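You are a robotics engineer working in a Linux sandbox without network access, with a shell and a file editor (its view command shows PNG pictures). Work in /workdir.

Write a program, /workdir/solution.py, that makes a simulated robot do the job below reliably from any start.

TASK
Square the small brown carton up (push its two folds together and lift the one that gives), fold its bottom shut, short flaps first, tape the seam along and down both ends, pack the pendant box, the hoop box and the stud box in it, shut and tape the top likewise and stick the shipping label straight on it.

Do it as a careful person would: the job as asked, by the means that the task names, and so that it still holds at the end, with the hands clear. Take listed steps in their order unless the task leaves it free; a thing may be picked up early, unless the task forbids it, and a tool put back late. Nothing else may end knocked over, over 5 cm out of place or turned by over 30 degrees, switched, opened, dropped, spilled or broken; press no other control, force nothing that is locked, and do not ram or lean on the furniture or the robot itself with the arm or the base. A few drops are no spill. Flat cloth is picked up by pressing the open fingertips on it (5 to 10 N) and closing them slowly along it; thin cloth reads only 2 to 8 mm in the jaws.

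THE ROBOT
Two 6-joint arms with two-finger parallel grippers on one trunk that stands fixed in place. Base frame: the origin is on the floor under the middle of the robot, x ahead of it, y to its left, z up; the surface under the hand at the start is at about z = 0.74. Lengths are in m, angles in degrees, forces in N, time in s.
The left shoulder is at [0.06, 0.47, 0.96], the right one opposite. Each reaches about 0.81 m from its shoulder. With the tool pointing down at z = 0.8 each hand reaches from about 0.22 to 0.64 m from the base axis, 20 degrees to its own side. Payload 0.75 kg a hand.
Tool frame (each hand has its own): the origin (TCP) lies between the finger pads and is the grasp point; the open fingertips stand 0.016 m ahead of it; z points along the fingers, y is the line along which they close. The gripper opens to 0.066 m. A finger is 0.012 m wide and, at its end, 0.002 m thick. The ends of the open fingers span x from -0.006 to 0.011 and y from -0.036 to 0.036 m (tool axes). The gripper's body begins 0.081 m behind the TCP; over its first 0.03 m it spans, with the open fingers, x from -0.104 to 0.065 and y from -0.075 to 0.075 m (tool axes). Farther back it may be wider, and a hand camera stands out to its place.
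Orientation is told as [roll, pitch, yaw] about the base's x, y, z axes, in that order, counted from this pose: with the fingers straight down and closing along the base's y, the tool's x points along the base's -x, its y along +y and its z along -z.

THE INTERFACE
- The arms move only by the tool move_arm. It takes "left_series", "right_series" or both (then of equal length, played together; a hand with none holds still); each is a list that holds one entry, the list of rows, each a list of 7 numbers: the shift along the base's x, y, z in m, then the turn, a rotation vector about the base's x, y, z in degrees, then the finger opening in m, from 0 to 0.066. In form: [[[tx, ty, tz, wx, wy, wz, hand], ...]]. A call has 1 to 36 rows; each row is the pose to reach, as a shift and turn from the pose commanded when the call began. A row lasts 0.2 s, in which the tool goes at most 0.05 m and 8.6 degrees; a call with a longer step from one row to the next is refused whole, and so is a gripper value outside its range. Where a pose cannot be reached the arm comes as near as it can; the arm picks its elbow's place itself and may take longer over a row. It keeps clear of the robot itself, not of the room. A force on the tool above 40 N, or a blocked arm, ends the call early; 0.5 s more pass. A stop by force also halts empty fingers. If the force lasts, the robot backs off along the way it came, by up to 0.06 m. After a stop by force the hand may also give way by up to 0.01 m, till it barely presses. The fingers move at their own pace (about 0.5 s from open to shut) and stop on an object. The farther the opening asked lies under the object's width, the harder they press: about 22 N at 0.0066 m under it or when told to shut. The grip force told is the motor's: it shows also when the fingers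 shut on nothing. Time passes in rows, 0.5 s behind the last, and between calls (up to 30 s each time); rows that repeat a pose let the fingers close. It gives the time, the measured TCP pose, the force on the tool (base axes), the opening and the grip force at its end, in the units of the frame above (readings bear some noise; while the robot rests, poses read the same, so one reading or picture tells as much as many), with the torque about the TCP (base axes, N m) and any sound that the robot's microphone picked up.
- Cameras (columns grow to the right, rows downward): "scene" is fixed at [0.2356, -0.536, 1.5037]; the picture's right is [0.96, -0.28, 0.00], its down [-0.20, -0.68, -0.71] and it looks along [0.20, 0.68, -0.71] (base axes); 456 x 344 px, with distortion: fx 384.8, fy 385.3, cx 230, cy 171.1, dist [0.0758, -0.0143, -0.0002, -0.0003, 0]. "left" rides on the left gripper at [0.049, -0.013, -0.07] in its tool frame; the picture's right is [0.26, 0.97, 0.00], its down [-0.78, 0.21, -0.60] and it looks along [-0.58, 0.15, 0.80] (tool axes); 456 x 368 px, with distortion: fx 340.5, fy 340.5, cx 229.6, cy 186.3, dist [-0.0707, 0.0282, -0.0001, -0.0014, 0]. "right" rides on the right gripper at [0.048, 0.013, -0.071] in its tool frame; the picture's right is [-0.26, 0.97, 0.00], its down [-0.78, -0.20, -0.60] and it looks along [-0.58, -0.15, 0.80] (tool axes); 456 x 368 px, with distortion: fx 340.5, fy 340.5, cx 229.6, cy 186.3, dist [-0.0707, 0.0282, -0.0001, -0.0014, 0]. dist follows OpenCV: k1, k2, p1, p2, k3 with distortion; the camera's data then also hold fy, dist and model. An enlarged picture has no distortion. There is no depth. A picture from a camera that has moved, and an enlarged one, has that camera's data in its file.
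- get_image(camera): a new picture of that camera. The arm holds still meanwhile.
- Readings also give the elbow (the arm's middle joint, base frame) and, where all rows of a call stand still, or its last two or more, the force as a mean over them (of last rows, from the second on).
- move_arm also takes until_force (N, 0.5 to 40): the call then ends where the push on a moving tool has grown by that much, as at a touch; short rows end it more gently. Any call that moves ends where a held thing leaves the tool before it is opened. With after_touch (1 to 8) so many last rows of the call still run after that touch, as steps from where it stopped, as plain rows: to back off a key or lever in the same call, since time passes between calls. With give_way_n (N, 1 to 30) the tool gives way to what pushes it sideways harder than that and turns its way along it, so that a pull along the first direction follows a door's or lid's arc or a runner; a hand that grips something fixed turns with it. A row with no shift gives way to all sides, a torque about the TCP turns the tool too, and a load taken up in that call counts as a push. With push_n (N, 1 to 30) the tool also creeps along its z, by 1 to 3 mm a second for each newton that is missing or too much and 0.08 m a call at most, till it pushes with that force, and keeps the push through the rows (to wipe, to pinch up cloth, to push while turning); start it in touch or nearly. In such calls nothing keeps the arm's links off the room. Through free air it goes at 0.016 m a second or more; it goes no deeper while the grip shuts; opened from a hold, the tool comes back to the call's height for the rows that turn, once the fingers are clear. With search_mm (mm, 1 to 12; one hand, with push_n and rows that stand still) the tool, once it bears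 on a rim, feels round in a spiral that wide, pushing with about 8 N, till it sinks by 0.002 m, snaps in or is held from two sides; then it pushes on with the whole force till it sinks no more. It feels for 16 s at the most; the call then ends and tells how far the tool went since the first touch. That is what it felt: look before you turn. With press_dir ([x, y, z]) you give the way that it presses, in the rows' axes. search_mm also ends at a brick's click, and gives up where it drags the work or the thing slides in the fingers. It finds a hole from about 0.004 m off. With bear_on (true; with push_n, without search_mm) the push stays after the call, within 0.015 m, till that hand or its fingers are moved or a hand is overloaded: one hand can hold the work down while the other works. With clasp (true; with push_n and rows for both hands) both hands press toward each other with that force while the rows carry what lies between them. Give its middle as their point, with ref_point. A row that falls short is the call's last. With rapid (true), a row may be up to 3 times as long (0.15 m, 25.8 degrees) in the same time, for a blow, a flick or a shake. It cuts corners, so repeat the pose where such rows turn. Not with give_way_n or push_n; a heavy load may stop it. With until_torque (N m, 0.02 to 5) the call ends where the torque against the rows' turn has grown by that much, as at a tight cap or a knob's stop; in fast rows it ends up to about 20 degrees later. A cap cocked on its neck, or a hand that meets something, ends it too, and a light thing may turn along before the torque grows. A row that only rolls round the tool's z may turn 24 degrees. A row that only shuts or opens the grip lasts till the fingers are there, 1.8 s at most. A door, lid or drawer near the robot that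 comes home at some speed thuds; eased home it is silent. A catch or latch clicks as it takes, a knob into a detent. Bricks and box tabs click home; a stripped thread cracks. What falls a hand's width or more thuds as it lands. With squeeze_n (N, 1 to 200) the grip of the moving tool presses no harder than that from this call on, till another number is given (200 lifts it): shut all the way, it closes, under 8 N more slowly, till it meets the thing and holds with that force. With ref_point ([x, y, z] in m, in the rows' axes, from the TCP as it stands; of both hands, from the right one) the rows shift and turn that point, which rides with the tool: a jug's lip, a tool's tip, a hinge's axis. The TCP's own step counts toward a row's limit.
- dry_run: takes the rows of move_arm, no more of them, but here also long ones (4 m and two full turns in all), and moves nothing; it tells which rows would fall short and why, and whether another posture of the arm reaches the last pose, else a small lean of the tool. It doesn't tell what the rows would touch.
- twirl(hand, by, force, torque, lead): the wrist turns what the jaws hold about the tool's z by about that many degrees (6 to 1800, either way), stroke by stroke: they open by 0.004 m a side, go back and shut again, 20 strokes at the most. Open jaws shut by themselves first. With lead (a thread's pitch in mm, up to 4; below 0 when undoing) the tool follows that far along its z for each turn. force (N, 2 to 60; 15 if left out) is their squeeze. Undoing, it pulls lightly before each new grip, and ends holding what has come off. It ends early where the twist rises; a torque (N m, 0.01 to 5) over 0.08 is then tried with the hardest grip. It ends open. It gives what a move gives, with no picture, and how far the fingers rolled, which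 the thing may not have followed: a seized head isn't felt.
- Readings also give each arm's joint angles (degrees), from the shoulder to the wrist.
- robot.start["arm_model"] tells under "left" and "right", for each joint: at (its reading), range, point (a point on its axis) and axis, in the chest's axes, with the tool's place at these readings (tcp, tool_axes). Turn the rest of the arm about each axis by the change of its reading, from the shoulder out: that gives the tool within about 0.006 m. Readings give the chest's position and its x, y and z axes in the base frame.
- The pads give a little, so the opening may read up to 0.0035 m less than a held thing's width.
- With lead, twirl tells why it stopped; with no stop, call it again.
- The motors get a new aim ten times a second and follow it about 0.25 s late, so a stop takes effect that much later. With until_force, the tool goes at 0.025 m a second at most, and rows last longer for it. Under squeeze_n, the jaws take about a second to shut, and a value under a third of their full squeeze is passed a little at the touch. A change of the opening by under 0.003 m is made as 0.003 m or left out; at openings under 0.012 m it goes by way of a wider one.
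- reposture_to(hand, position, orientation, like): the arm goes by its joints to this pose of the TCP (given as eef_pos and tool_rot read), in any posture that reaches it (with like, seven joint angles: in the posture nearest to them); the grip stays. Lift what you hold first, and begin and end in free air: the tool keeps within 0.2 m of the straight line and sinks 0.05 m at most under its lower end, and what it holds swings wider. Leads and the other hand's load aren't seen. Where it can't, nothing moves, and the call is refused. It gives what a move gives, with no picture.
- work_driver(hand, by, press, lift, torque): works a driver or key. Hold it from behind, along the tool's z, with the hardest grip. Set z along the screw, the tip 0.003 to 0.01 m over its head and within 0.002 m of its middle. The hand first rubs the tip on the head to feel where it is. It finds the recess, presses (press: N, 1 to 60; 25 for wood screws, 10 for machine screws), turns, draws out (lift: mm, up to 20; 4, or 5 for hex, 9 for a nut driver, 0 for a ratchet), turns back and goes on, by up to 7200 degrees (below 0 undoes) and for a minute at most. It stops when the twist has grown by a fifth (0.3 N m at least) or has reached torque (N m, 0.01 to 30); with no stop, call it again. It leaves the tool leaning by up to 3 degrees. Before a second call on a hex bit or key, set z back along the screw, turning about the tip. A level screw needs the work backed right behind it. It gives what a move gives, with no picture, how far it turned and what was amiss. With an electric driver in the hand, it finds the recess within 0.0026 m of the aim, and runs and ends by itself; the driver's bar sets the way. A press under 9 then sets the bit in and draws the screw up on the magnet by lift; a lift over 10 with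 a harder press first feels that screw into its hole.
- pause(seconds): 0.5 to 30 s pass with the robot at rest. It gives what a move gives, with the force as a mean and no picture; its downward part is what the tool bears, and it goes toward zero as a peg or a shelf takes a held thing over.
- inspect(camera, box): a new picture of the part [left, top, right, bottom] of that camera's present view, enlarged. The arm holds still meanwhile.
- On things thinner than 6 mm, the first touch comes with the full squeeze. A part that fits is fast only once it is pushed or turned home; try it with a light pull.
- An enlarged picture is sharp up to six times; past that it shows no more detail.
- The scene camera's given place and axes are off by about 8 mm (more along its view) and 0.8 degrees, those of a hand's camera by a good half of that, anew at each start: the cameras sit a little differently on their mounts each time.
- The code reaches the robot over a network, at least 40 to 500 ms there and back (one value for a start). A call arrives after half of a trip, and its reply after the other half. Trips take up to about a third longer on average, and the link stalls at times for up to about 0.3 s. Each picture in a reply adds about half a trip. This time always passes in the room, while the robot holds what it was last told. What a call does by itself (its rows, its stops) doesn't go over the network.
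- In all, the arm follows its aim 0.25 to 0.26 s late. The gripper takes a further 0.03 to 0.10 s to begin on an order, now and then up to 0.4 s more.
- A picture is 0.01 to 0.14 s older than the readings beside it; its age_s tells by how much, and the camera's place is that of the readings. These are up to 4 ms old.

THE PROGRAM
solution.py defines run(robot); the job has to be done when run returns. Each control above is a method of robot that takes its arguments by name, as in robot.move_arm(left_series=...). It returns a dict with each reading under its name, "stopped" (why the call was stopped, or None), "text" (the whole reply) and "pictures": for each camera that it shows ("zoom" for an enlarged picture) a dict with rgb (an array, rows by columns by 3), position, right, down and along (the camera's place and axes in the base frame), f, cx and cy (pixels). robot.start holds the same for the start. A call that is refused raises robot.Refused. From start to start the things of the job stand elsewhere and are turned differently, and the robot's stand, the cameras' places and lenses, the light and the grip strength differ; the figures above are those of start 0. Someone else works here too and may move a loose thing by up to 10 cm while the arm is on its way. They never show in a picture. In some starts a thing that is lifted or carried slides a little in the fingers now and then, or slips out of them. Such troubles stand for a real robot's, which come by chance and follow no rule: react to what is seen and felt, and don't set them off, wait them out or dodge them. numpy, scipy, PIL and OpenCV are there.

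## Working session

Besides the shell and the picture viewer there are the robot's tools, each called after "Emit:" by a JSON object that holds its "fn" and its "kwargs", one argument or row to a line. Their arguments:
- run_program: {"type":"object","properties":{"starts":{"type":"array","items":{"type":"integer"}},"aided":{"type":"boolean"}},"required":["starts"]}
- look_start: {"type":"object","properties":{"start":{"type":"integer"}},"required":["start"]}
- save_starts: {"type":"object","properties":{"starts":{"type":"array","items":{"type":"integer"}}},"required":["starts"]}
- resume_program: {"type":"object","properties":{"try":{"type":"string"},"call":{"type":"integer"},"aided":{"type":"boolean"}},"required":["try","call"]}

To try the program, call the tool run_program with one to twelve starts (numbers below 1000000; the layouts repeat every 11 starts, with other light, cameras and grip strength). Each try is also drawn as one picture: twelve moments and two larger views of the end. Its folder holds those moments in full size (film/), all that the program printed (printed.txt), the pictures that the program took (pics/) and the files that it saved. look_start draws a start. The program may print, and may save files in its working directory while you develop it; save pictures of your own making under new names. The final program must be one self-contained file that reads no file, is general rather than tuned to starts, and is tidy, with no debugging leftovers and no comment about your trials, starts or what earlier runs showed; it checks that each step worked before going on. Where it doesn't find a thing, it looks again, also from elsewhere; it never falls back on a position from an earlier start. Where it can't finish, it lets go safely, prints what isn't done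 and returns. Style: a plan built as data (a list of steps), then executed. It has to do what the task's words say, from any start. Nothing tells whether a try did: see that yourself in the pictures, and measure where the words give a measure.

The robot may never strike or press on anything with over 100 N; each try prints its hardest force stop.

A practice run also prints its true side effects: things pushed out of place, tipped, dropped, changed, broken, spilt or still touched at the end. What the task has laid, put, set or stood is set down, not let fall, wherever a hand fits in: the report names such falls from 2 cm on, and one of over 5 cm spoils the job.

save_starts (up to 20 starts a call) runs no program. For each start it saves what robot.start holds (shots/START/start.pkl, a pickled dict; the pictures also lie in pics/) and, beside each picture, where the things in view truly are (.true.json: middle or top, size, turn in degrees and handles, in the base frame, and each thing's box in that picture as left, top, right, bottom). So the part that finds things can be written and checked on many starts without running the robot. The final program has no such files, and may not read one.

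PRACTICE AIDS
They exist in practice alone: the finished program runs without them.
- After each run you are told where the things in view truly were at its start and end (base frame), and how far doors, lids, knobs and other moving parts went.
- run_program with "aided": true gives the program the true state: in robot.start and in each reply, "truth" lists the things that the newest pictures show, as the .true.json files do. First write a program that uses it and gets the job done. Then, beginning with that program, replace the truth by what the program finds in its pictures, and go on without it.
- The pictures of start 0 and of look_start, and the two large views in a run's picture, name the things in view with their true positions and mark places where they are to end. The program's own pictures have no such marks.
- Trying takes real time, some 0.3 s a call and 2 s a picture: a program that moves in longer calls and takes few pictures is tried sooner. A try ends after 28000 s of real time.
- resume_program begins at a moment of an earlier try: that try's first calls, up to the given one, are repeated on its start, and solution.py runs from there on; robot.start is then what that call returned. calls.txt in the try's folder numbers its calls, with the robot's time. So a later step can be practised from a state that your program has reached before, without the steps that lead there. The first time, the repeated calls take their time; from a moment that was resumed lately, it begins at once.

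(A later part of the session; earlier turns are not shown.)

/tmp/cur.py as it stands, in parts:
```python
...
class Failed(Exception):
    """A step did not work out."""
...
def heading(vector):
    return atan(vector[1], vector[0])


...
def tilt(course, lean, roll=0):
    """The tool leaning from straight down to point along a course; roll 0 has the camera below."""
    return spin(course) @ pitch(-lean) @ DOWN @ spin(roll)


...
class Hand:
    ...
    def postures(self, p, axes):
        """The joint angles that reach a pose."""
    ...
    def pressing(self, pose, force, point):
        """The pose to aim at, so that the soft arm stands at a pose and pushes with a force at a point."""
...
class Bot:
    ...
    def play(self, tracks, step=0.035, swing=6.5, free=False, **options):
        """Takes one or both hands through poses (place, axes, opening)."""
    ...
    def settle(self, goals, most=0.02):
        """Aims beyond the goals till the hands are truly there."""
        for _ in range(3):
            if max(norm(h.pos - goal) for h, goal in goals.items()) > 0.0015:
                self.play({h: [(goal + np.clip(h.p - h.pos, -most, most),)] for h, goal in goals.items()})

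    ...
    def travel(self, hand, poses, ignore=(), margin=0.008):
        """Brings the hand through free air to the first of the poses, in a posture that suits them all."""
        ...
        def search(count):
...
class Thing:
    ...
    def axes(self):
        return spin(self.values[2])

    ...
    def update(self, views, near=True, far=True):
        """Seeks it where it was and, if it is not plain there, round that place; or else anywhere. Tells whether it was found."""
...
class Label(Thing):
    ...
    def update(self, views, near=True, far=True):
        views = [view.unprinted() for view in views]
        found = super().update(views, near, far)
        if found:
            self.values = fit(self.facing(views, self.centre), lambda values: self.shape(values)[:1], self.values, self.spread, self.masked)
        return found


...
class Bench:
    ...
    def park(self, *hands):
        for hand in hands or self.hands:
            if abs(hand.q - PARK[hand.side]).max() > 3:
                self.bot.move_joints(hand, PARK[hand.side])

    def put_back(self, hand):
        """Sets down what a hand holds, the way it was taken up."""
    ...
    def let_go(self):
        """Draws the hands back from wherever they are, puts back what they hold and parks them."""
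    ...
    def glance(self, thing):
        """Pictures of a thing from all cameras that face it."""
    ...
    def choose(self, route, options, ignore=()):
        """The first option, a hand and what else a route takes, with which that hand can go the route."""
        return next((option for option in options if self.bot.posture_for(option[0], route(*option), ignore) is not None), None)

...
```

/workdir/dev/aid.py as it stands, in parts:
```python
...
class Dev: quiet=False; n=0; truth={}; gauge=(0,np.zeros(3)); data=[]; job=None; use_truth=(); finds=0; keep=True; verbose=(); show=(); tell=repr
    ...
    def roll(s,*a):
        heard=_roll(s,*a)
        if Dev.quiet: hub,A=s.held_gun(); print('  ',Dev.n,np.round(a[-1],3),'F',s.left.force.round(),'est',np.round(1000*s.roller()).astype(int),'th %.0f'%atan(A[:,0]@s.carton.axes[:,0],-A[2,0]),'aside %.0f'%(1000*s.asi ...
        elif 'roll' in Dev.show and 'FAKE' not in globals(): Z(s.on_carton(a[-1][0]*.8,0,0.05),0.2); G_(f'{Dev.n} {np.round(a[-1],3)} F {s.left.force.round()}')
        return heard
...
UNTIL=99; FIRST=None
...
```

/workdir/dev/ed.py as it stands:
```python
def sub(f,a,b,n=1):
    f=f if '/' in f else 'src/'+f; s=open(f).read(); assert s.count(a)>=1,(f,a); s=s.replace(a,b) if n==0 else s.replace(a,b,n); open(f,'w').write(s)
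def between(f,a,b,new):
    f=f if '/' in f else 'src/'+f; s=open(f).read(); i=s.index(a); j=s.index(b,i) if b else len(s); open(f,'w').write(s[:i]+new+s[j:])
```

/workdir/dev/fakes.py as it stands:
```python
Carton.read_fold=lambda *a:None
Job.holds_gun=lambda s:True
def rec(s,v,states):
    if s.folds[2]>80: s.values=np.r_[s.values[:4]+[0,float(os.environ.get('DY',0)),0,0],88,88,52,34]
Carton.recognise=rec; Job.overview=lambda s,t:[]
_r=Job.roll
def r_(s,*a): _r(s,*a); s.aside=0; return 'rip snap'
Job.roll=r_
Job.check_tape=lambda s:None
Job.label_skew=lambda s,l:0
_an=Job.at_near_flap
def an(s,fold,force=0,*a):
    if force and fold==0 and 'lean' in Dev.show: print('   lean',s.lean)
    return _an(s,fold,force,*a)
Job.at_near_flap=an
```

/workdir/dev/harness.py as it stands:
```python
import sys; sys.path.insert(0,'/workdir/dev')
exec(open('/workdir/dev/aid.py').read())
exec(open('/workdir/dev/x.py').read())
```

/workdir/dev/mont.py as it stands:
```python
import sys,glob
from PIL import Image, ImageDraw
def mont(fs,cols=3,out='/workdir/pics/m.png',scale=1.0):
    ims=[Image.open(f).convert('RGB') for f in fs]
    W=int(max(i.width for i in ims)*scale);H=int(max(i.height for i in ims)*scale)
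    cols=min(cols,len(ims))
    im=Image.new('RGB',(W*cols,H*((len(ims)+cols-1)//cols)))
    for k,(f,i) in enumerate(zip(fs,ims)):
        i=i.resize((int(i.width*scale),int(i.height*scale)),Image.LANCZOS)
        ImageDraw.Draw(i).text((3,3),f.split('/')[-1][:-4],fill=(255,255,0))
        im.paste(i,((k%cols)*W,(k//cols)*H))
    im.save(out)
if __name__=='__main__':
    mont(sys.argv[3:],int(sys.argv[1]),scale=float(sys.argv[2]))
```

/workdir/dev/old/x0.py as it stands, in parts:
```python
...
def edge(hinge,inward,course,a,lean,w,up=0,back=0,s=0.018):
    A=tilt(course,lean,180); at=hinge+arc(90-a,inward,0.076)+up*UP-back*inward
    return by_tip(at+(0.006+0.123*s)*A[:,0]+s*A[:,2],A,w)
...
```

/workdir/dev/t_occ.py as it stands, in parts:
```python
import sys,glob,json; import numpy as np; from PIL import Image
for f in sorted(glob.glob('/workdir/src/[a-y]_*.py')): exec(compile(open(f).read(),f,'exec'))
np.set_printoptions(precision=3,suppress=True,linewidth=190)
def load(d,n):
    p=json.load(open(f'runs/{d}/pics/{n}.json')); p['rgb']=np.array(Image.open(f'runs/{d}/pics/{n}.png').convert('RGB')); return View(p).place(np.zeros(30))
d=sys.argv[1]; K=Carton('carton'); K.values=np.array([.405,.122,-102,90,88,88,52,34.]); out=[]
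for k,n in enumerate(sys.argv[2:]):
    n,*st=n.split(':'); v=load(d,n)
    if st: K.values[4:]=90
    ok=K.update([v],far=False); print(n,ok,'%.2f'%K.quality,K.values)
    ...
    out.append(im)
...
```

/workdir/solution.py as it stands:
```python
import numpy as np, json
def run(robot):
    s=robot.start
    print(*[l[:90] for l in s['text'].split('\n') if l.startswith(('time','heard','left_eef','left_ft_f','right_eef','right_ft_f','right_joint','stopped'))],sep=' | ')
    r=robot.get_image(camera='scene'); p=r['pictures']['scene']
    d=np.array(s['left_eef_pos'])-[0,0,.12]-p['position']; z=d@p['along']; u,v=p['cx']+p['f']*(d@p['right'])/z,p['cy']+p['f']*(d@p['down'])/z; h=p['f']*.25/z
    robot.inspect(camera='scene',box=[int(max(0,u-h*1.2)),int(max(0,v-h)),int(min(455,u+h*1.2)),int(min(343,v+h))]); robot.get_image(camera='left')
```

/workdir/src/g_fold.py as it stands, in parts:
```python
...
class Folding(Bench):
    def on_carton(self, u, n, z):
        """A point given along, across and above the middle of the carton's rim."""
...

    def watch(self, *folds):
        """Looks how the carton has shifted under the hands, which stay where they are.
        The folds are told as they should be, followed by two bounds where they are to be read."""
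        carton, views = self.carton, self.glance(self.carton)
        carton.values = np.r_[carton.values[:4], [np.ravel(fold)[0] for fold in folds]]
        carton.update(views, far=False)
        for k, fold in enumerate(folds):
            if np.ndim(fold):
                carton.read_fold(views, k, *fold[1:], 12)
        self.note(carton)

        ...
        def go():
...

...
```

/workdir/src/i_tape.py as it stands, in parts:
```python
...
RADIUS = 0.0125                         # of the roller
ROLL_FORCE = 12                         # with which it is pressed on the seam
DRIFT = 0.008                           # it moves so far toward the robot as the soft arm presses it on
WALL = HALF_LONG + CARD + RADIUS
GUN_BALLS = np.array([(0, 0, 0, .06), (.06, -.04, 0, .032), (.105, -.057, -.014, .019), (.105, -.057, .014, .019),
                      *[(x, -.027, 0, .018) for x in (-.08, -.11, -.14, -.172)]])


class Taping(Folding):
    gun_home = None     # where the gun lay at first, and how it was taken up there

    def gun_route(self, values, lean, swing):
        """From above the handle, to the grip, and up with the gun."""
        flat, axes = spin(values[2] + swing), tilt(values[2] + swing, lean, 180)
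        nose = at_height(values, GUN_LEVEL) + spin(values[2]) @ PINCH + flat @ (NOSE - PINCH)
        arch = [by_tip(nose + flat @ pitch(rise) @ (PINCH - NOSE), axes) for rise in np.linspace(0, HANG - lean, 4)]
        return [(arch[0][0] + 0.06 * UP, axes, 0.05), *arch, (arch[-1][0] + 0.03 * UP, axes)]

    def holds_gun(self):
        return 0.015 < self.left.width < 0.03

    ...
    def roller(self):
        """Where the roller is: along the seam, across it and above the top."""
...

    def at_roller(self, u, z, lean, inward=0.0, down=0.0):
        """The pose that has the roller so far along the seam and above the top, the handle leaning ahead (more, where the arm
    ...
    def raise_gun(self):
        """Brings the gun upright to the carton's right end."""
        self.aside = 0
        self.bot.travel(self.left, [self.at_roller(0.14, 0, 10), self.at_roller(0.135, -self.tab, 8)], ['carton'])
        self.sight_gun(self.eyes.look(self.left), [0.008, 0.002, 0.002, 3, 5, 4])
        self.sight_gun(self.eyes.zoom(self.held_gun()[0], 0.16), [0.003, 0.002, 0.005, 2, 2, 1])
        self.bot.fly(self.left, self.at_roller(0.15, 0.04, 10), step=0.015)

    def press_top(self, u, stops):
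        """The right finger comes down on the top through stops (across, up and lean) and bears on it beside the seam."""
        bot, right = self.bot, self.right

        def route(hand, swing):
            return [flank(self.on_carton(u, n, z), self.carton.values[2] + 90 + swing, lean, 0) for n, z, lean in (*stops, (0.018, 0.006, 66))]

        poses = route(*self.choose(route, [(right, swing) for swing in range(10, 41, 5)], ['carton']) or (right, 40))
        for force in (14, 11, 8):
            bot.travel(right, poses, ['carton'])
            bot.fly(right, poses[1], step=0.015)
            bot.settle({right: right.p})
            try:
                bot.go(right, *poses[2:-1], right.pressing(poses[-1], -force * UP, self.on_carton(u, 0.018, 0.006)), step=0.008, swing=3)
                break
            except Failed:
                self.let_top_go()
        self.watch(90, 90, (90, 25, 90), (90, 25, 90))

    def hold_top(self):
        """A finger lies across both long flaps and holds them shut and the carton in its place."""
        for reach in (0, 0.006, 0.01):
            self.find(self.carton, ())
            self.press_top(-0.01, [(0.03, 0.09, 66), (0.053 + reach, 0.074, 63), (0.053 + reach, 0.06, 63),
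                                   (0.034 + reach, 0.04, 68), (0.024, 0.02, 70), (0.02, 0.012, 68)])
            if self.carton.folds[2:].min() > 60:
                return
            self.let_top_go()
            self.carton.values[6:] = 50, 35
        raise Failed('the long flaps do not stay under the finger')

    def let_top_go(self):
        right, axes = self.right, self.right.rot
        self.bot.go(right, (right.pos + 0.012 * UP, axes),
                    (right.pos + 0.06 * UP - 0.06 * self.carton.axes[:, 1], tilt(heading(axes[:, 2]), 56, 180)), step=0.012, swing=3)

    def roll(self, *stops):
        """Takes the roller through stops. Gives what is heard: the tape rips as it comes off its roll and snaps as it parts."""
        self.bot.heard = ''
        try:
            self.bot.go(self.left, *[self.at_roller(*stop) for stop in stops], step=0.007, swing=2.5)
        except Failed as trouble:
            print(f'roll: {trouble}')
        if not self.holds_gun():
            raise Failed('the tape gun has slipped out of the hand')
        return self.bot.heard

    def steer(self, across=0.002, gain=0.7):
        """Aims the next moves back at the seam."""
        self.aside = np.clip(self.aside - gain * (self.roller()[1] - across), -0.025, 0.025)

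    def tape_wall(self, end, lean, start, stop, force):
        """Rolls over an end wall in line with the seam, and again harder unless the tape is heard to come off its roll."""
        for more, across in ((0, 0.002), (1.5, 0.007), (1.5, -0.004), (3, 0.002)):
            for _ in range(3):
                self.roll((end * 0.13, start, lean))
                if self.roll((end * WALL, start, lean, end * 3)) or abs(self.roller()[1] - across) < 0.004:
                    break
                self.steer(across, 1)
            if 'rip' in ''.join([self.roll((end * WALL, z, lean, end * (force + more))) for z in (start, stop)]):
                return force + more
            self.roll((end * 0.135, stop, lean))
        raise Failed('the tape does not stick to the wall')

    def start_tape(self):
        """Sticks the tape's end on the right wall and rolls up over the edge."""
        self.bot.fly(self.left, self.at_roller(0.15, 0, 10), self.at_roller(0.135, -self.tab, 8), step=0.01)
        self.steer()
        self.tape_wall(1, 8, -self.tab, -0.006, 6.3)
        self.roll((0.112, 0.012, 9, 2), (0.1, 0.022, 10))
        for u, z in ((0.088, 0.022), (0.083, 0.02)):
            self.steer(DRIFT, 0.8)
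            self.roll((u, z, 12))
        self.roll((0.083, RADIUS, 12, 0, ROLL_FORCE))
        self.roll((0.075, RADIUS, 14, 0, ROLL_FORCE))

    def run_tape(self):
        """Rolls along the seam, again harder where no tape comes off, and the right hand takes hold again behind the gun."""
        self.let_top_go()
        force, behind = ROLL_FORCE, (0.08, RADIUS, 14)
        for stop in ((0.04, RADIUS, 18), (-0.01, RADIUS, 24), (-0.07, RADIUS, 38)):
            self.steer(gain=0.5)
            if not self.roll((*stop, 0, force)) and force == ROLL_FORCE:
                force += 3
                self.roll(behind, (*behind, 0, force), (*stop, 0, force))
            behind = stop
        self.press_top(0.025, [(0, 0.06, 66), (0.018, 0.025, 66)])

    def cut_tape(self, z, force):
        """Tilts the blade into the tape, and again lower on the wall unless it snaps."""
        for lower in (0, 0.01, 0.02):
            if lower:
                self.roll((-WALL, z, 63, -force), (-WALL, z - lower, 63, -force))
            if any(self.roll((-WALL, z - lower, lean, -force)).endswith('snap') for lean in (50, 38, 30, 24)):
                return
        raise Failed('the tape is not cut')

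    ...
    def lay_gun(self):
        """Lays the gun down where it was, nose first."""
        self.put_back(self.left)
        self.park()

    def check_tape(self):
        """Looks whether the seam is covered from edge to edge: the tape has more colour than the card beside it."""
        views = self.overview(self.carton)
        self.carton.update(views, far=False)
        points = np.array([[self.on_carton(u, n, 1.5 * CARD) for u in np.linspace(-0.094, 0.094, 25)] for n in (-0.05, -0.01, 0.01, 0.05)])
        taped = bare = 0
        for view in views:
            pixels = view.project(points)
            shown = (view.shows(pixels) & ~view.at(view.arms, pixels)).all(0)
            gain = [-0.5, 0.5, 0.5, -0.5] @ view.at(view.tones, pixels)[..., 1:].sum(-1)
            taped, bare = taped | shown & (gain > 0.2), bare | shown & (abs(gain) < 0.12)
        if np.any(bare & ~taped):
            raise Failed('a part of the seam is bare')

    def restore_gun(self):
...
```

```bash
cd /workdir; cat > dev/st.py <<'E'
import re,glob,sys,numpy as np,collections
np.set_printoptions(precision=1,suppress=True,linewidth=190)
D=collections.OrderedDict()
for f in sorted(x for p in sys.argv[1:] for x in glob.glob(f'runs/{p}/log.txt')):
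    for l in open(f):
        m=re.match(r'\s+\d+ \[([^\]]*)\] F \[([^\]]*)\] roller \[([^\]]*)\] err \[([^\]]*)\] \[([^\]]*)\] th (-?\d+)',l)
        if m:
            k=tuple(map(float,m[1].split())); k=(k[0],round(max(k[1],-.04),2) if k[1]<-.02 else k[1],*k[2:])
            D.setdefault(k,[]).append([*map(float,m[3].split()),*map(float,m[4].split()),float(m[6])])
for k,v in D.items():
    v=np.array(v)
    if len(v)>3: print(str(k).ljust(36),'%2d'%len(v),'true',np.median(v[:,:3],0),'sd',v[:,:3].std(0),'n %d..%d'%(v[:,1].min(),v[:,1].max()),'z<%d'%v[:,2].max(),'err',np.median(v[:,3:6],0),v[:,3:6].std(0),'th %.0f'%np.median(v[:,6]))
E
python3 dev/st.py '108*' '109*' '11[1-9]*'
```

```text
(0.13, -0.04, 8.0)                   41 true [131.   0. -51.] sd [3.6 5.2 4.4] n -12..6 z<-44 err [-3.  0. -2.] [4.3 3.1 2.6] th 8
(0.116, -0.04, 8.0, 3.0)             41 true [116.   5. -45.] sd [3.2 4.7 4.7] n -6..12 z<-38 err [-7.  0. -1.] [3.5 3.2 2.7] th 5
(0.116, -0.04, 8.0, 6.3)             26 true [116.    6.5 -46.5] sd [1.8 4.3 2.9] n -4..13 z<-40 err [-21.    1.    1.5] [3.4 3.1 2.2] th 3
(0.116, -0.006, 8.0, 6.3)            26 true [115.5   6.   -6.5] sd [ 2.9  5.  13.4] n -6..15 z<6 err [-21.    0.5   1. ] [3.6 3.6 2.7] th 3
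(0.083, 0.022, 12.0)                  7 true [88. -2. 22.] sd [2.3 5.4 3. ] n -13..4 z<26 err [-6.  2. -2.] [2.1 4.1 2.8] th 13
(0.083, 0.012, 12.0, 0.0, 10.0)      22 true [83.   2.5 11. ] sd [3.1 6.2 0.5] n -14..13 z<13 err [-5.  1. -1.] [2.6 3.  2.3] th 12
(0.075, 0.012, 14.0, 0.0, 10.0)      22 true [78.  1. 12.] sd [3.7 6.6 0.4] n -19..9 z<12 err [-6.   0.  -1.5] [2.2 2.8 2.3] th 14
(0.04, 0.012, 18.0, 0.0, 10.0)       22 true [38.5  0.  11. ] sd [3.6 5.2 0.5] n -18..8 z<12 err [-5.  0. -2.] [2.6 3.8 2.5] th 16
(-0.01, 0.012, 24.0, 0.0, 10.0)      22 true [-15.    0.5  12. ] sd [3.3 5.4 0. ] n -18..8 z<12 err [-4.5  0.  -2. ] [2.2 4.7 2.4] th 20
(-0.07, 0.012, 38.0, 0.0, 10.0)      22 true [-77.   2.  12.] sd [3.4 5.4 0.6] n -17..9 z<13 err [-4.5  0.5 -2.5] [2.5 4.8 2.4] th 30
(-0.122, -0.003, 63.0)               25 true [-128.    5.   -5.] sd [3.6 5.1 2.4] n -9..16 z<1 err [ 0.  4. -3.] [3.1 4.5 2.2] th 61
(-0.13, -0.008, 63.0)                38 true [-138.     1.5  -11. ] sd [4.2 5.1 5.5] n -14..12 z<-6 err [ 1.  4. -2.] [4.  3.9 5.4] th 61
(-0.116, -0.008, 63.0, -3.0)         38 true [-117.   -3.  -11.] sd [1.7 4.9 4.9] n -17..6 z<-2 err [2.5 4.  1. ] [3.  3.8 4.7] th 64
(-0.116, -0.008, 63.0, -7.5)         25 true [-112.   -5.  -19.] sd [3.5 4.3 5. ] n -18..2 z<-1 err [ 8.  0. 10.] [3.4 3.8 4.3] th 64
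(-0.116, -0.04, 63.0, -7.5)          15 true [-110.   -5.  -46.] sd [2.8 4.4 4. ] n -17..1 z<-36 err [ 8.  0. 10.] [3.4 3.7 4.1] th 64
(-0.116, -0.04, 50.0, -7.5)          14 true [-110.    -4.5  -42. ] sd [3.3 3.  3.1] n -8..1 z<-34 err [ 9. -1.  9.] [3.6 2.7 3.2] th 54
(-0.116, -0.04, 38.0, -7.5)          14 true [-110.    -5.   -37.5] sd [3.1 3.2 2.7] n -9..2 z<-32 err [13.   0.   7.5] [3.6 2.8 2.7] th 44
(-0.116, -0.04, 30.0, -7.5)          12 true [-112.    -4.5  -36.5] sd [2.7 3.4 3. ] n -9..2 z<-31 err [14.   1.5  7.5] [3.2 3.1 2.4] th 36
(-0.116, -0.03, 63.0, -7.5)          10 true [-115.5   -4.5  -45. ] sd [2.1 4.  2.4] n -13..-1 z<-40 err [10.   1.5 13. ] [2.8 4.5 2.3] th 64
(-0.116, -0.03, 50.0, -7.5)           9 true [-116.   -7.  -39.] sd [2.7 3.5 2.2] n -13..-1 z<-34 err [12.  1. 11.] [3.  3.9 2.3] th 53
(-0.116, -0.03, 38.0, -7.5)           9 true [-115.   -5.  -34.] sd [2.9 4.3 2.1] n -14..-1 z<-32 err [14.  1.  8.] [3.3 4.2 1.8] th 43
(-0.116, -0.03, 30.0, -7.5)           5 true [-118.   -3.  -33.] sd [2.8 2.  1.3] n -6..0 z<-31 err [18.  2.  8.] [3.8 3.7 1.3] th 36
(0.135, -0.006, 8.0)                 10 true [142.   -3.   -9.5] sd [2.8 6.2 4.4] n -16..4 z<-4 err [-5. -1.  1.] [4.  2.8 2.5] th 9
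(0.116, -0.04, 8.0, 7.8)              6 true [113.5   4.  -50.5] sd [4.4 7.5 3.8] n -4..17 z<-47 err [-20.5  -2.    5. ] [4.2 2.4 1.7] th 1
(0.116, -0.006, 8.0, 7.8)             6 true [113.    5.5  -8. ] sd [ 5.2  7.1 25.1] n -3..17 z<0 err [-20.5  -2.5   5. ] [4.1 3.1 2.7] th 2
(0.1, 0.022, 10.0)                   17 true [105.   1.  22.] sd [1.7 4.5 3. ] n -11..7 z<29 err [-5.  1. -1.] [1.9 2.6 1.9] th 11
(0.088, 0.022, 12.0)                 17 true [91.  6. 23.] sd [3.2 4.4 3.6] n -8..13 z<29 err [-4.  1. -1.] [2.1 2.4 1.9] th 13
(0.083, 0.02, 12.0)                  17 true [87.  8. 21.] sd [3.1 2.7 3. ] n 4..12 z<28 err [-4.  0. -1.] [2.9 2.9 2.1] th 13
```

```bash
cd /workdir; cat > dev/st2.py <<'E'
import re,glob,sys,numpy as np
rows=[]
for f in sorted(x for p in sys.argv[1:] for x in glob.glob(f'runs/{p}/log.txt')):
    L=open(f).read().split('\n'); prev=None
    for i,l in enumerate(L):
        m=re.match(r'\s+f(\d+) carton (\w+) q([\d.]+)( NOT FOUND)? \[([^\]]*)\] \[([^\]]*)\] err \[([^\]]*)\]',l)
        if m and len(m[6].split(','))==6:
            step=next((re.search(r"\('(\w+)",x)[1] for x in L[i:] if x.startswith(('==','RETRY','STOP'))),'?')
            e=np.array(eval(m[7])); p=np.array(m[5].split(),float)*1000; true=p-e[:2]
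            mv=np.hypot(*(true-prev)) if prev is not None else 0; prev=true
            rows.append((step,float(m[3]),np.hypot(*e[:2]),mv,f[5:-8],m[1],m[2],bool(m[4]),e[:3]))
for s in dict.fromkeys(r[0] for r in rows):
    R=[r for r in rows if r[0]==s and r[2]<150]
    if len(R)>3: print(s.ljust(20),len(R),'q',np.percentile([r[1] for r in R],[0,10,50]).round(2),'err',np.percentile([r[2] for r in R],[50,90,100]).round(),'moved',np.percentile([r[3] for r in R],[50,90,100]).round())
for r in rows:
    if 6<r[2]<150: print(r[0],r[1],'err',r[8],'moved %.0f'%r[3],*r[4:8])
E
python3 dev/st2.py '10[5-9]*' '11[1-9]*' '120*'
```

```text
fold_short_flaps     29 q [0.5  0.51 0.54] err [1. 2. 2.] moved [1. 1. 1.]
hold_short_flaps     58 q [0.48 0.54 0.58] err [1. 2. 4.] moved [ 1. 23. 36.]
fold_long_flaps      4 q [0.52 0.56 0.66] err [1. 1. 1.] moved [ 6. 18. 23.]
place_for_folding    49 q [0.55 0.56 0.62] err [ 1.  3. 81.] moved [  1. 153. 204.]
fold_near_flap       55 q [0.41 0.53 0.61] err [2. 4. 7.] moved [ 1.  5. 11.]
fold_far_flap        27 q [0.62 0.64 0.7 ] err [1. 2. 3.] moved [4. 7. 9.]
stand_up             16 q [0.52 0.56 0.62] err [1. 3. 4.] moved [0. 0. 0.]
hold_top             63 q [0.31 0.56 0.66] err [ 1.  3. 55.] moved [ 1.  3. 24.]
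run_tape             27 q [0.4  0.5  0.57] err [ 2.  3. 25.] moved [1. 4. 8.]
turn_over            24 q [0.43 0.49 0.58] err [1. 3. 3.] moved [12. 51. 64.]
place_for_packing    22 q [0.54 0.58 0.61] err [1. 2. 3.] moved [ 53. 109. 110.]
pack                 33 q [0.55 0.57 0.63] err [1. 2. 4.] moved [ 5. 13. 17.]
lay_label            11 q [0.48 0.49 0.52] err [1. 3. 4.] moved [0. 4. 8.]
stick_label          10 q [0.5  0.52 0.56] err [1. 2. 2.] moved [1. 3. 3.]
place_for_taping     28 q [0.61 0.62 0.7 ] err [2. 2. 3.] moved [ 2. 25. 32.]
place_for_label      6 q [0.48 0.5  0.57] err [1. 1. 1.] moved [ 10. 186. 264.]
hold_top 0.31 err [41 36  9] moved 3 108_start62 37 sr False
place_for_folding 0.59 err [ -1 -81   0] moved 81 109_start66 51 s False
fold_near_flap 0.44 err [-7 -2 -1] moved 1 109_start66 57 sr False
fold_near_flap 0.59 err [-6 -4  0] moved 8 109_start66 58 sr False
hold_top 0.41 err [1 9 0] moved 1 109_start66 62 s False
run_tape 0.4 err [25 -3  0] moved 5 109_start66 63 sr False
```

```bash
cd /workdir; ls runs/118_start1008/pics | grep png | sed -n '/^4[6-9][0-9]\|^5[0-4][0-9]/p' | tr '\n' ' '; echo;  ls runs/118_start1010/pics | grep png | sed -n '/^3[5-9][0-9]\|^4[0-4][0-9]/p' | tr '\n' ' '; echo; cat runs/118_start1008/pics/517_zoom.json; cat runs/118_start1010/pics/40[0-9]_zoom.json
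```

```text
463_zoom.png 475_zoom.png 484_zoom.png 500_left.png 501_zoom.png 503_zoom.png 517_zoom.png 540_zoom.png 
358_zoom.png 367_zoom.png 380_left.png 381_zoom.png 383_zoom.png 399_zoom.png 424_zoom.png 
{"position": [-0.046, -0.7, 1.7434], "right": [0.8119, -0.5837, 0.0], "down": [-0.4439, -0.6175, -0.6493], "along": [0.379, 0.5272, -0.7605], "f": 1474.0, "cx": 383.9, "cy": 376.7, "age_s": 0.102}cat: 'runs/118_start1010/pics/40[0-9]_zoom.json': No such file or directory
```

```bash
cd /workdir; python3 dev/t_occ.py 118_start1008 475_zoom 503_zoom 517_zoom:s; cp pics/m.png pics/a.png;  python3 dev/t_occ.py 118_start1010 358_zoom 383_zoom 399_zoom:s; cp pics/m.png pics/b.png; python3 dev/mont.py 1 0.9 pics/a.png pics/b.png
```

```text
475_zoom True 0.71 [   0.397    0.144 -100.631   88.664   87.785   86.391   49.292   32.581]
503_zoom True 0.54 [   0.396    0.144 -100.516   88.942   87.919   86.035   50.03    32.391]
517_zoom True 0.51 [   0.397    0.146 -100.948   90.376   90.097   90.311   90.918   90.883]
358_zoom True 0.60 [   0.418    0.123 -100.27    89.683   87.985   90.256   46.58    35.102]
383_zoom True 0.61 [   0.418    0.124 -100.265   90.179   88.209   91.129   46.301   35.307]
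399_zoom True 0.50 [   0.417    0.124 -100.077   90.312   90.099   89.816   88.763   92.555]
```

View /workdir/pics/m.png

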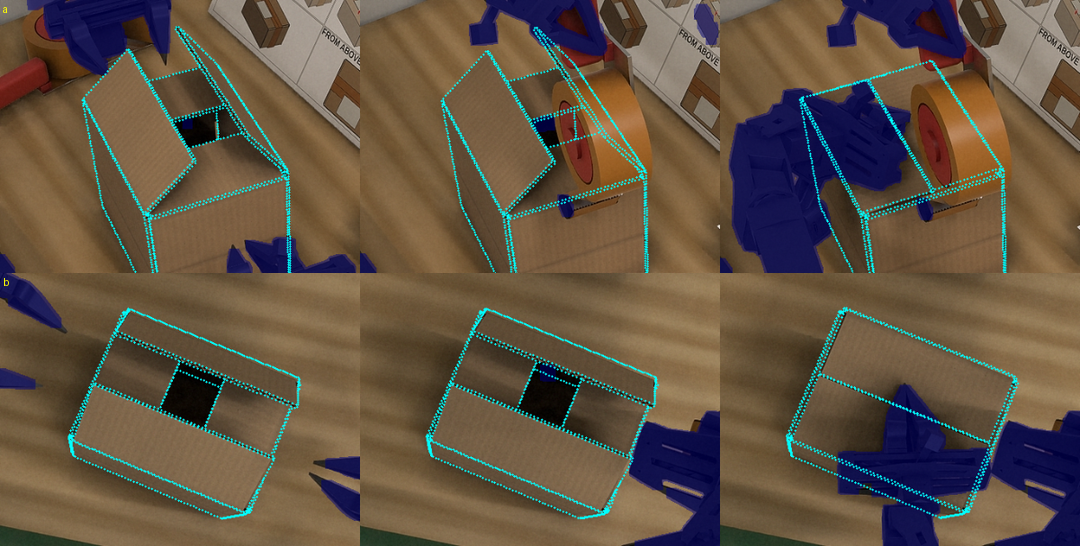

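```bash
cd /workdir
cat > /tmp/e.py <<'E'
exec(open('dev/ed.py').read())
f='src/g_fold.py'
sub(f,'''    def watch(self, *folds):
        """Looks how the carton has shifted under the hands, which stay where they are.
        The folds are told as they should be, followed by two bounds where they are to be read."""
        carton, views = self.carton, self.glance(self.carton)
        carton.values = np.r_[carton.values[:4], [np.ravel(fold)[0] for fold in folds]]
        carton.update(views, far=False)
''','''    def watch(self, *folds, plain=0.0):
        """Looks how the carton has shifted under the hands, which stay where they are; a match must be so plain to count.
        The folds are told as they should be, followed by two bounds where they are to be read."""
        carton, views = self.carton, self.glance(self.carton)
        expected = carton.values = np.r_[carton.values[:4], [np.ravel(fold)[0] for fold in folds]]
        if carton.update(views, far=False) and carton.quality < plain:
            carton.values = expected
''')
f='src/i_tape.py'
sub(f,'''    gun_home = None     # where the gun lay at first, and how it was taken up there
''','''    gun_home = None     # where the gun lay at first, and how it was taken up there
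    hold = None         # the pose, force and point with which the right hand bears on the carton
''')
between(f,'        poses = route(*self.choose(route, [(right, swing)','    def hold_top','''        poses = route(*self.choose(route, [(right, swing) for swing in range(10, 41, 5)], ['carton']) or (right, 40))
        for force in (14, 11, 8):
            bot.travel(right, poses, ['carton'])
            bot.fly(right, poses[1], step=0.015)
            bot.settle({right: right.p})
            self.hold = poses[-1], -force * UP, self.on_carton(u, 0.018, 0.006)
            try:
                bot.go(right, *poses[2:-1], self.holding(), step=0.008, swing=3)
                return self.watch(90, 90, (90, 25, 90), (90, 25, 90), plain=0.46)
            except Failed:
                self.let_top_go()
        raise Failed('the right hand cannot bear on the carton')

    def holding(self, inward=0.0, *_):
        """The pose in which the right hand holds the carton down and against the roller's push."""
        pose, force, point = self.hold
        return self.right.pressing(pose, force + BACKING * inward * self.carton.axes[:, 0], point)

''')
between(f,'    def let_top_go','    def steer','''    def let_top_go(self):
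        right, axes, self.hold = self.right, self.right.rot, None
        aways = [(right.pos + 0.06 * UP - 0.06 * self.carton.axes[:, 1], tilt(heading(axes[:, 2]) + swing, 56, 180)) for swing in (0, 6, 12, 18)]
        away = next((pose for pose in aways if any(q[2] > 28 for q in right.postures(*pose))), aways[-1])
        self.bot.go(right, (right.pos + 0.012 * UP, axes), away, step=0.012, swing=3)

    def roll(self, *stops):
        """Takes the roller through stops. Gives what is heard: the tape rips as it comes off its roll and snaps as it parts."""
        self.bot.heard = ''
        for _ in range(3):
            tracks = {self.left: [self.at_roller(*stop) for stop in stops]}
            if self.hold:
                tracks[self.right] = [self.holding(*stop[3:]) for stop in stops]
            try:
                self.bot.play(tracks, step=0.007, swing=2.5)
                break
            except Failed as trouble:
                print(f'roll: {trouble}')
                if not (self.hold and 'right hand' in str(trouble)):
                    break
                self.hold, stops = (self.hold[0], 0.75 * self.hold[1], self.hold[2]), stops[-1:]
        if not self.holds_gun():
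            raise Failed('the tape gun has slipped out of the hand')
        return self.bot.heard

''')
between(f,'    def tape_wall','    def cut_tape','''    def tape_wall(self, end, lean, start, stop, force):
        """Rolls over an end wall in line with the seam. Unless the tape is heard to come off its roll, does so again,
        harder and further to either side."""
        for more, aside in ((0, 0), (1.5, 0.009), (1.5, -0.009), (3, 0), (3, 0.018), (3, -0.018)):
            across = WALL_AIM[end] + aside
            for _ in range(3):
                self.roll((end * 0.13, start, lean))
                if self.roll((end * WALL, start, lean, end * 3)) or abs(self.roller()[1] - across) < 0.004:
                    break
                self.steer(across, 1)
            if 'rip' in ''.join([self.roll((end * WALL, z, lean, end * (force + more))) for z in (start, stop)]):
                return force + more
            self.roll((end * 0.135, stop, lean))
        raise Failed('the tape does not stick to the wall')

    def start_tape(self):
        """Sticks the tape's end on the right wall and rolls up over the edge."""
        self.bot.fly(self.left, self.at_roller(0.15, 0, 10), self.at_roller(0.135, -self.tab, 8), step=0.01)
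        self.steer(-0.004)
        self.tape_wall(1, 8, -self.tab, -0.006, 6.3)
        self.roll((0.112, 0.012, 9, 2), (0.1, 0.022, 10))
        for u, z in ((0.085, 0.022), (0.079, 0.02)):
            self.steer(DRIFT, 0.8)
            self.roll((u, z, 12))
        self.roll((0.079, RADIUS, 12, 0, ROLL_FORCE))
        self.roll((0.072, RADIUS, 14, 0, ROLL_FORCE))

    def run_tape(self):
        """Rolls along the seam, and the right hand takes hold again behind the gun."""
        self.let_top_go()
        for u, lean in ((0.035, 18), (-0.015, 24), (-0.07, 38)):
            self.steer(gain=0.5)
            if 'rip' not in self.roll((u, RADIUS, lean, 0, ROLL_FORCE)):
                raise Failed('no tape comes off the roll')
        self.press_top(0.025, [(0, 0.06, 66), (0.018, 0.025, 66)])

''')
sub(f,'''        self.steer()
        self.cut_tape(0.011 - self.tab, self.tape_wall(-1, 63, -0.008, 0.011 - self.tab, 7.5))
''','''        self.steer(DRIFT)
        self.cut_tape(0.011 - self.tab, self.tape_wall(-1, 63, -0.014, 0.011 - self.tab, 7.5))
''')
sub(f,'''WALL = HALF_LONG + CARD + RADIUS
''','''WALL = HALF_LONG + CARD + RADIUS
WALL_AIM = {1: -0.001, -1: 0.006}       # across the seam, where it is set on the right and left walls, for it drifts there too
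BACKING = 0.6                           # the share of its push on a wall that the holding hand takes up
''')
sub(f,'''        """Lays the gun down where it was, nose first."""
        self.put_back(self.left)
        self.park()
''','''        """Lays the gun down where it was, nose first. Whether it lies right is seen later."""
        try:
            self.put_back(self.left)
            self.park()
        except Failed as trouble:
            print(f'lay_gun: {trouble}')
            self.let_go()
''')
sub(f,'''        self.aside = 0
''','''        self.aside, self.hold = 0, None
''')
E
python3 /tmp/e.py; cat dev/build.sh; cat dev/ed.py; grep -h "== 1[1-2] " runs/119_start1008/log.txt runs/120_start100*/log.txt runs/117*/log.txt
```

```text
#!/bin/bash
# build.sh: the real solution.py; build.sh dev: the harness
cd /workdir
if [ "$1" = dev ]; then cp dev/harness.py solution.py; else cat src/0_head.txt src/[a-y]_*.py > solution.py; cp solution.py dev/built_$(date +%H%M).py; wc -l solution.py; fi
def sub(f,a,b,n=1):
    f=f if '/' in f else 'src/'+f; s=open(f).read(); assert s.count(a)>=1,(f,a); s=s.replace(a,b) if n==0 else s.replace(a,b,n); open(f,'w').write(s)
def between(f,a,b,new):
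    f=f if '/' in f else 'src/'+f; s=open(f).read(); i=s.index(a); j=s.index(b,i) if b else len(s); open(f,'w').write(s[:i]+new+s[j:])
== 11 ('fold_far_flap',) done: call 429 t 660 rss 220
== 12 ('place_for_taping',) done: call 448 t 686 rss 220
== 11 ('fold_far_flap',) done: call 323 t 493 rss 347
== 12 ('place_for_taping',) done: call 323 t 493 rss 347
== 11 ('fold_far_flap',) done: call 339 t 481 rss 328
== 12 ('place_for_taping',) done: call 357 t 506 rss 328
== 12 ('place_for_taping',) done: call 482 t 668 rss 125
```

```bash
cd /workdir; cat > /tmp/e.py <<'E'
exec(open('dev/ed.py').read())
f='src/i_tape.py'
sub(f,'ROLL_FORCE = 12                         # with which it is pressed on the seam\n','ROLL_FORCES = 12, 15                    # with which it is pressed on the seam: at first, and once that has left it bare\n')
sub(f,'''    hold = None         # the pose, force and point with which the right hand bears on the carton
''','''    hold = None         # the pose, force and point with which the right hand bears on the carton
    roll_force = ROLL_FORCES[0]
''')
sub(f,'''        self.roll((0.079, RADIUS, 12, 0, ROLL_FORCE))
        self.roll((0.072, RADIUS, 14, 0, ROLL_FORCE))
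''','''        self.roll((0.079, RADIUS, 12, 0, self.roll_force))
        if self.roller()[2] < 0.001:
            raise Failed('the roller has missed the top')
        self.roll((0.072, RADIUS, 14, 0, self.roll_force))
''')
sub(f,'''0, ROLL_FORCE)):
                raise''','''0, self.roll_force)):
                self.roll_force = ROLL_FORCES[1]
                raise''')
sub(f,'''        if np.any(bare & ~taped):
''','''        if np.any(bare & ~taped):
            self.roll_force = ROLL_FORCES[1]
''')
sub(f,'self.steer(DRIFT)\n        self.cut_tape','self.steer(0.011)\n        self.cut_tape')
E
python3 /tmp/e.py; cat > dev/x.py <<'E'
Dev.show=('roll','why'); UNTIL=21; Dev.attempts=3
_tw=Job.tape_wall
def tw(s,end,*a):
    if end<0 and not getattr(Dev,'once',0): Dev.once=1; raise Failed('forced')
    return _tw(s,end,*a)
Job.tape_wall=tw
E
sed -i "s/F {s.left.force.round()}')\$/F {s.left.force.round()}'); s.hold and print('      right',s.right)/" dev/aid.py; grep -n "s.hold and" dev/aid.py | cut -c1-80; dev/build.sh dev; (python3 dev/fake.py 3 | tail -3)
```

```text
134:        elif 'roll' in Dev.show and 'FAKE' not in globals(): Z(s.on_carton(a
   fold_near_flap {'fold_near_flap:120 arms 4-0': 5}
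STOP 330 ('start_tape',) Failed('the roller has missed the top') i:201
   calls 268 rows 663 pics 62 16s
```

```bash
cd /workdir; grep -n "rip\|roll\|Job\." dev/fake.py | cut -c1-200
```

```text
20:            r[h.side+'_joint angles']=list(np.insert(s.q[h.side],2,0)); r[h.side+'_gripper_width']=s.w[h.side]
61:Bot.touch=lambda s,h,d,x:s.shift(h,0.012*d) or True; Job.feel=lambda s,h,d,z:s.bot.shift(h,0.03*d); Job.holds_box=lambda s,h:True
```

Emit:
{"fn": "resume_program", "kwargs": {
  "try": "119_start1008",
  "call": 448,
  "aided": true
}}

```text
start 1008: the program ran to its end; ended at 982 s after 207 calls; force stops 0; side effects: none; picture: runs/127_start1008/film.png
truly, at the start (base frame, m): pendant box middle [0.26, -0.044, 0.757], turned 0.0 degrees; small brown carton inside top [0.33, 0.275, 0.818], turned -90.0 degrees; hoop box middle [0.549, 0.082, 0.757], turned -180.0 degrees; stud box middle [0.413, -0.146, 0.757], turned 34.0 degrees; shipping label middle [0.563, -0.05, 0.815], turned -90.0 degrees; small brown carton left wall middle [0.37, 0.3, 0.748], turned to 2.0 degrees (shut 90.0, open 0.0); small brown carton left bottom flap middle [0.29, 0.3, 0.748], turned to 0.0 degrees (shut 90.0, open 0.0); small brown carton left top flap middle [0.45, 0.3, 0.748], turned to 0.0 degrees (shut 90.0, open 0.0); small brown carton front bottom flap middle [0.286, 0.275, 0.742], turned to 0.0 degrees (shut 90.0, open 0.0); small brown carton front top flap middle [0.454, 0.275, 0.742], turned to 0.0 degrees (shut 90.0, open 0.0); red tape gun middle [0.404, 0.504, 0.769], turned 10.0 degrees; small brown carton back wall middle [0.37, 0.125, 0.751], turned to 178.0 degrees (shut 90.0, open 0.0); hook bar middle [0.497, -0.52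, 0.748], turned -90.0 degrees; small brown carton back bottom flap middle [0.286, 0.125, 0.751], turned to 0.0 degrees (shut 90.0, open 0.0); small brown carton back top flap middle [0.454, 0.125, 0.751], turned to 0.0 degrees (shut 90.0, open 0.0); rack foot middle [0.605, -0.52, 0.859], turned -90.0 degrees
truly, at the end (base frame, m): small brown carton middle [0.3, 0.124, 0.861], turned -102.0 degrees; small brown carton inside top [0.375, 0.108, 0.901], turned -102.0 degrees; stud box middle [0.289, -0.591, 0.757], turned 91.0 degrees; shipping label middle [0.563, -0.05, 0.815], turned -90.0 degrees; red tape gun middle [0.416, 0.501, 0.769], turned 21.0 degrees; small brown carton left wall middle [0.397, 0.207, 0.861], turned to 89.5 degrees (shut 90.0, open 0.0); small brown carton left bottom flap middle [0.389, 0.17, 0.903], turned to 90.0 degrees (shut 90.0, open 0.0); small brown carton front bottom flap middle [0.338, 0.116, 0.907], turned to 90.0 degrees (shut 90.0, open 0.0); small brown carton front top flap middle [0.301, 0.124, 0.778], turned to 0.7 degrees (shut 90.0, open 0.0); hook bar middle [0.497, -0.52, 0.748], turned -90.0 degrees; small brown carton back bottom flap middle [0.413, 0.099, 0.907], turned to 90.3 degrees (shut 90.0, open 0.0)
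truly, parts that move: small brown carton left wall turns from 90 (shut) to 0 (open) degrees: 2 at the start, 2 to 135 on the way, 89.5 at the end; small brown carton left bottom flap turns from 90 (shut) to 0 (open) degrees: 0 at the start, 0 to 97.3 on the way, 90 at the end; small brown carton left top flap turns from 90 (shut) to 0 (open) degrees: 0 at the start, 0 to 0 on the way, 0 at the end; small brown carton front bottom flap turns from 90 (shut) to 0 (open) degrees: 0 at the start, -1.2 to 90.3 on the way, 90 at the end; small brown carton front top flap turns from 90 (shut) to 0 (open) degrees: 0 at the start, -0.4 to 3.5 on the way, 0.7 at the end; small brown carton back wall turns from 90 (shut) to 0 (open) degrees: 178 at the start, 45 to 178 on the way, 90.5 at the end; small brown carton back bottom flap turns from 90 (shut) to 0 (open) degrees: 0 at the start, 0 to 90.3 on the way, 90.3 at the end; small brown carton back top flap turns from 90 (shut) to 0 (open) degrees: 0 at the start, -1.9 to 3.7 on the way, 0.9 at the end
RETRY 530 ('end_tape',) Failed('forced') i:228
END t 981
```

```bash
cd /workdir; cat > dev/lg.sh <<'E'
#!/bin/bash
# compact taping log
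grep -vE "^(==|resumed)|refined|  fold " runs/$1/log.txt | sed -E 's/ axis u,z.*//; s/ +/ /g; s/\[ /[/g; s/ \]/]/g; s/0\././g; s/ F \[[^]]*\] roller/ T/; s/(err \[[^]]*\]) \[[^]]*\]/\1/; s/^ # [0-9]+ heard:/ #/; s/ right r / R/; s/ w \.[0-9]+$//' | awk '/^ #|^ R\[/{printf "%s",$0; next} {printf "\n%s",$0} END{print ""}' | cut -c1-170
E
chmod +x dev/lg.sh; dev/lg.sh 127_start1008
```

```text
 f38 tape g s q.73 [.453 .51] [10] err [0, 0, 1] 0s
 taken, grip 33 roller [-398 101 -109] err [-1 -1 -4] th -29
 sight grip [-.083 -.026 -.003] tau 50 roller [137 -9 -6] err [0 0 -5] th 9
 sight grip [-.081 -.025 -.003] tau 51 roller [137 -9 -7] err [-2 2 -2] th 9
 f39 carton s q.77 [.403 .122] [-102, 90, 88, 86, 49, 32] err [0, 0, 0, 0, 1, 0, 0, 0] 0s
 f40 carton s q.73 [.402 .121] [-102, 89, 90, 90, 90, 90] err [0, 0, 1, 0, 0, 0, 1, 0] 0s
 495 [.13 -.052 8.] T [133 -3 -51] err [-3 1 -4] th 9 R[.407 .123 .916] lag [1 6 30] F [-2 -6 13] # rip
 497 [.116 -.052 8. 3.] T [115 2 -45] err [-6 2 -3] th 5 R[.411 .119 .916] lag [1 6 31] F [1 7 15]
 499 [.116 -.052 8. 6.3] T [117 3 -46] err [-18 2 1] th 3 R[.413 .117 .916] lag [-3 8 32] F [-3 -6 15] # rip
 501 [.116 -.006 8. 6.3] T [115 -1 -3] err [-18 4 2] th 3 R[.413 .117 .916] lag [-3 8 32] F [-4 -6 15]
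 503 [.1 .022 1.] T [108 -2 25] err [-8 1 -2] th 12 R[.408 .125 .916] lag [2 7 30] F [-2 -5 9]
 505 [.085 .022 12.] T [89 5 26] err [-7 1 -2] th 14 R[.405 .127 .916] lag [-1 9 30] F [-2 -7 10]
 507 [.079 .02 12.] T [84 8 24] err [-8 1 -2] th 14 R[.405 .127 .916] lag [-1 9 30] F [-2 -6 10] # rip
 509 [.079 .012 12. . 12.] T [82 3 12] err [-8 0 -2] th 13 R[.404 .127 .916] lag [-2 9 30] F [-2 -3 9]
 511 [.072 .012 14. . 12.] T [78 0 11] err [-6 0 -2] th 15 R[.401 .129 .916] lag [-5 11 30] F [-2 -4 9] # rip
 515 [.035 .012 18. . 12.] T [35 2 12] err [-7 0 -3] th 17 # rip, rip
 517 [-.015 .012 24. . 12.] T [-18 0 12] err [-7 0 -3] th 20 # rip, rip
 519 [-.07 .012 38. . 12.] T [-77 2 12] err [-7 0 -4] th 30
 f41 carton sr q.54 [.404 .122] [-102, 89, 90, 90, 92, 92] err [0, 1, 1, 0, 0, 0, 2, 2] 1s # rip
 530 [-.122 -.003 63.] T [-130 11 0] err [1 3 -4] th 62 R[.4 .092 .916] lag [3 3 29] F [2 7 16]
RETRY 530 ('end_tape',) Failed('forced') i:228
 c [.404 .12 .861] yaw -102 phi 90 bB:90 fB:90 lB:90 rB:90 # snap
 f42 carton s q.53 [.389 .12] [-103, 89, 90, 91, 90, 94] err [2, 3, 0, 0, 0, 1, -1, 4] 0s
 f43 tape g s q.73 [.457 .512] [19] err [-1, 1, 1] 0s
 taken, grip 33 roller [-412 114 -112] err [0 -4 -2] th -32
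 sight grip [-.089 -.026 -.001] tau 52 roller [138 -8 -10] err [1 7 -7] th 9
 sight grip [-.086 -.025 -.003] tau 51 roller [137 -8 -10] err [-4 3 -4] th 9
 f44 carton s q.55 [.39 .121] [-103, 90, 90, 91, 89, 94] err [2, 3, 0, 0, 0, 1, -1, 4] 0s
 f45 carton s q.56 [.388 .118] [-103, 90, 90, 90, 91, 87] err [1, 0, 0, 0, 0, 0, 1, -3] 0s
 584 [.13 -.052 8.] T [133 -8 -46] err [-5 6 -6] th 9 R[.392 .123 .916] lag [0 5 31] F [-2 -3 13] # rip
 586 [.116 -.052 8. 3.] T [118 -3 -42] err [-9 3 -3] th 6 R[.398 .12 .916] lag [1 5 31] F [1 7 15]
 588 [.116 -.052 8. 6.3] T [117 -4 -44] err [-20 6 0] th 4 R[.402 .115 .916] lag [1 5 32] F [0 2 15] # rip, rip
 590 [.116 -.006 8. 6.3] T [111 -1 4] err [-18 3 -1] th 3 R[.402 .115 .916] lag [2 5 32] F [0 3 14]
 592 [.1 .022 1.] T [107 -8 27] err [-8 5 -4] th 12 R[.393 .125 .916] lag [0 7 30] F [2 6 10]
 594 [.085 .022 12.] T [89 1 28] err [-7 5 -4] th 14 R[.393 .125 .916] lag [0 7 30] F [0 0 10]
 596 [.079 .02 12.] T [84 5 26] err [-8 2 -3] th 14 R[.392 .125 .916] lag [0 7 30] F [0 0 10] # rip
 598 [.079 .012 12. . 12.] T [79 -3 12] err [-8 4 -4] th 13 R[.392 .125 .916] lag [0 7 30] F [1 0 10]
 600 [.072 .012 14. . 12.] T [73 -7 12] err [-7 4 -4] th 14 R[.39 .127 .916] lag [-3 8 30] F [0 2 9] # rip, rip
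 604 [.035 .012 18. . 12.] T [35 -4 12] err [-9 3 -4] th 17 # rip, rip
 606 [-.015 .012 24. . 12.] T [-21 -2 12] err [-7 3 -5] th 20 # rip, rip
 608 [-.07 .012 38. . 12.] T [-78 -2 12] err [-5 2 -5] th 29
 f46 carton sr q.59 [.388 .118] [-103, 90, 90, 90, 91, 91] err [0, 0, 0, 0, 0, 0, 1, 1] 1s # rip
 619 [-.122 -.003 63.] T [-128 4 0] err [1 6 -6] th 63 R[.385 .091 .916] lag [3 5 28] F [0 -2 16]
 621 [-.13 -.014 63.] T [-136 6 -11] err [1 6 -7] th 63 R[.385 .091 .916] lag [3 5 28] F [0 -2 15]
 623 [-.116 -.014 63. -3.] T [-116 2 -11] err [4 6 -3] th 65 R[.383 .095 .916] lag [4 4 27] F [0 -3 13] # rip
 625 [-.116 -.014 63. -7.5] T [-103 -6 -8] err [5 5 -2] th 69 R[.376 .101 .916] lag [3 5 27] F [-1 -4 9] # rip
 627 [-.116 -.041 63. -7.5] T [-102 -7 -35] err [5 4 0] th 69 R[.376 .101 .916] lag [3 5 27] F [-1 -7 9]
 629 [-.116 -.041 5. -7.5] T [-101 -5 -29] err [5 6 -1] th 58 R[.376 .101 .916] lag [3 5 27] F [-1 -6 8]
 631 [-.116 -.041 38. -7.5] T [-98 -3 -27] err [5 5 -1] th 48 R[.376 .101 .916] lag [3 5 27] F [-1 -5 8]
 633 [-.116 -.041 3. -7.5] T [-98 -1 -27] err [7 4 0] th 40 R[.376 .102 .916] lag [3 6 27] F [-1 -5 8] # snap
 635 [-.116 -.041 24. -7.5] T [-97 0 -27] err [7 3 -1] th 35 R[.376 .102 .916] lag [3 6 27] F [-1 -3 9]
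 f47 carton s q.56 [.385 .099] [-103, 91, 90, 90, 90, 93] err [1, 0, 0, 1, 0, 0, 0, 2] 0s
 f48 tape g sl q.69 [.46 .514] [20] err [-2, 1, 0] 1s
END t 981
```

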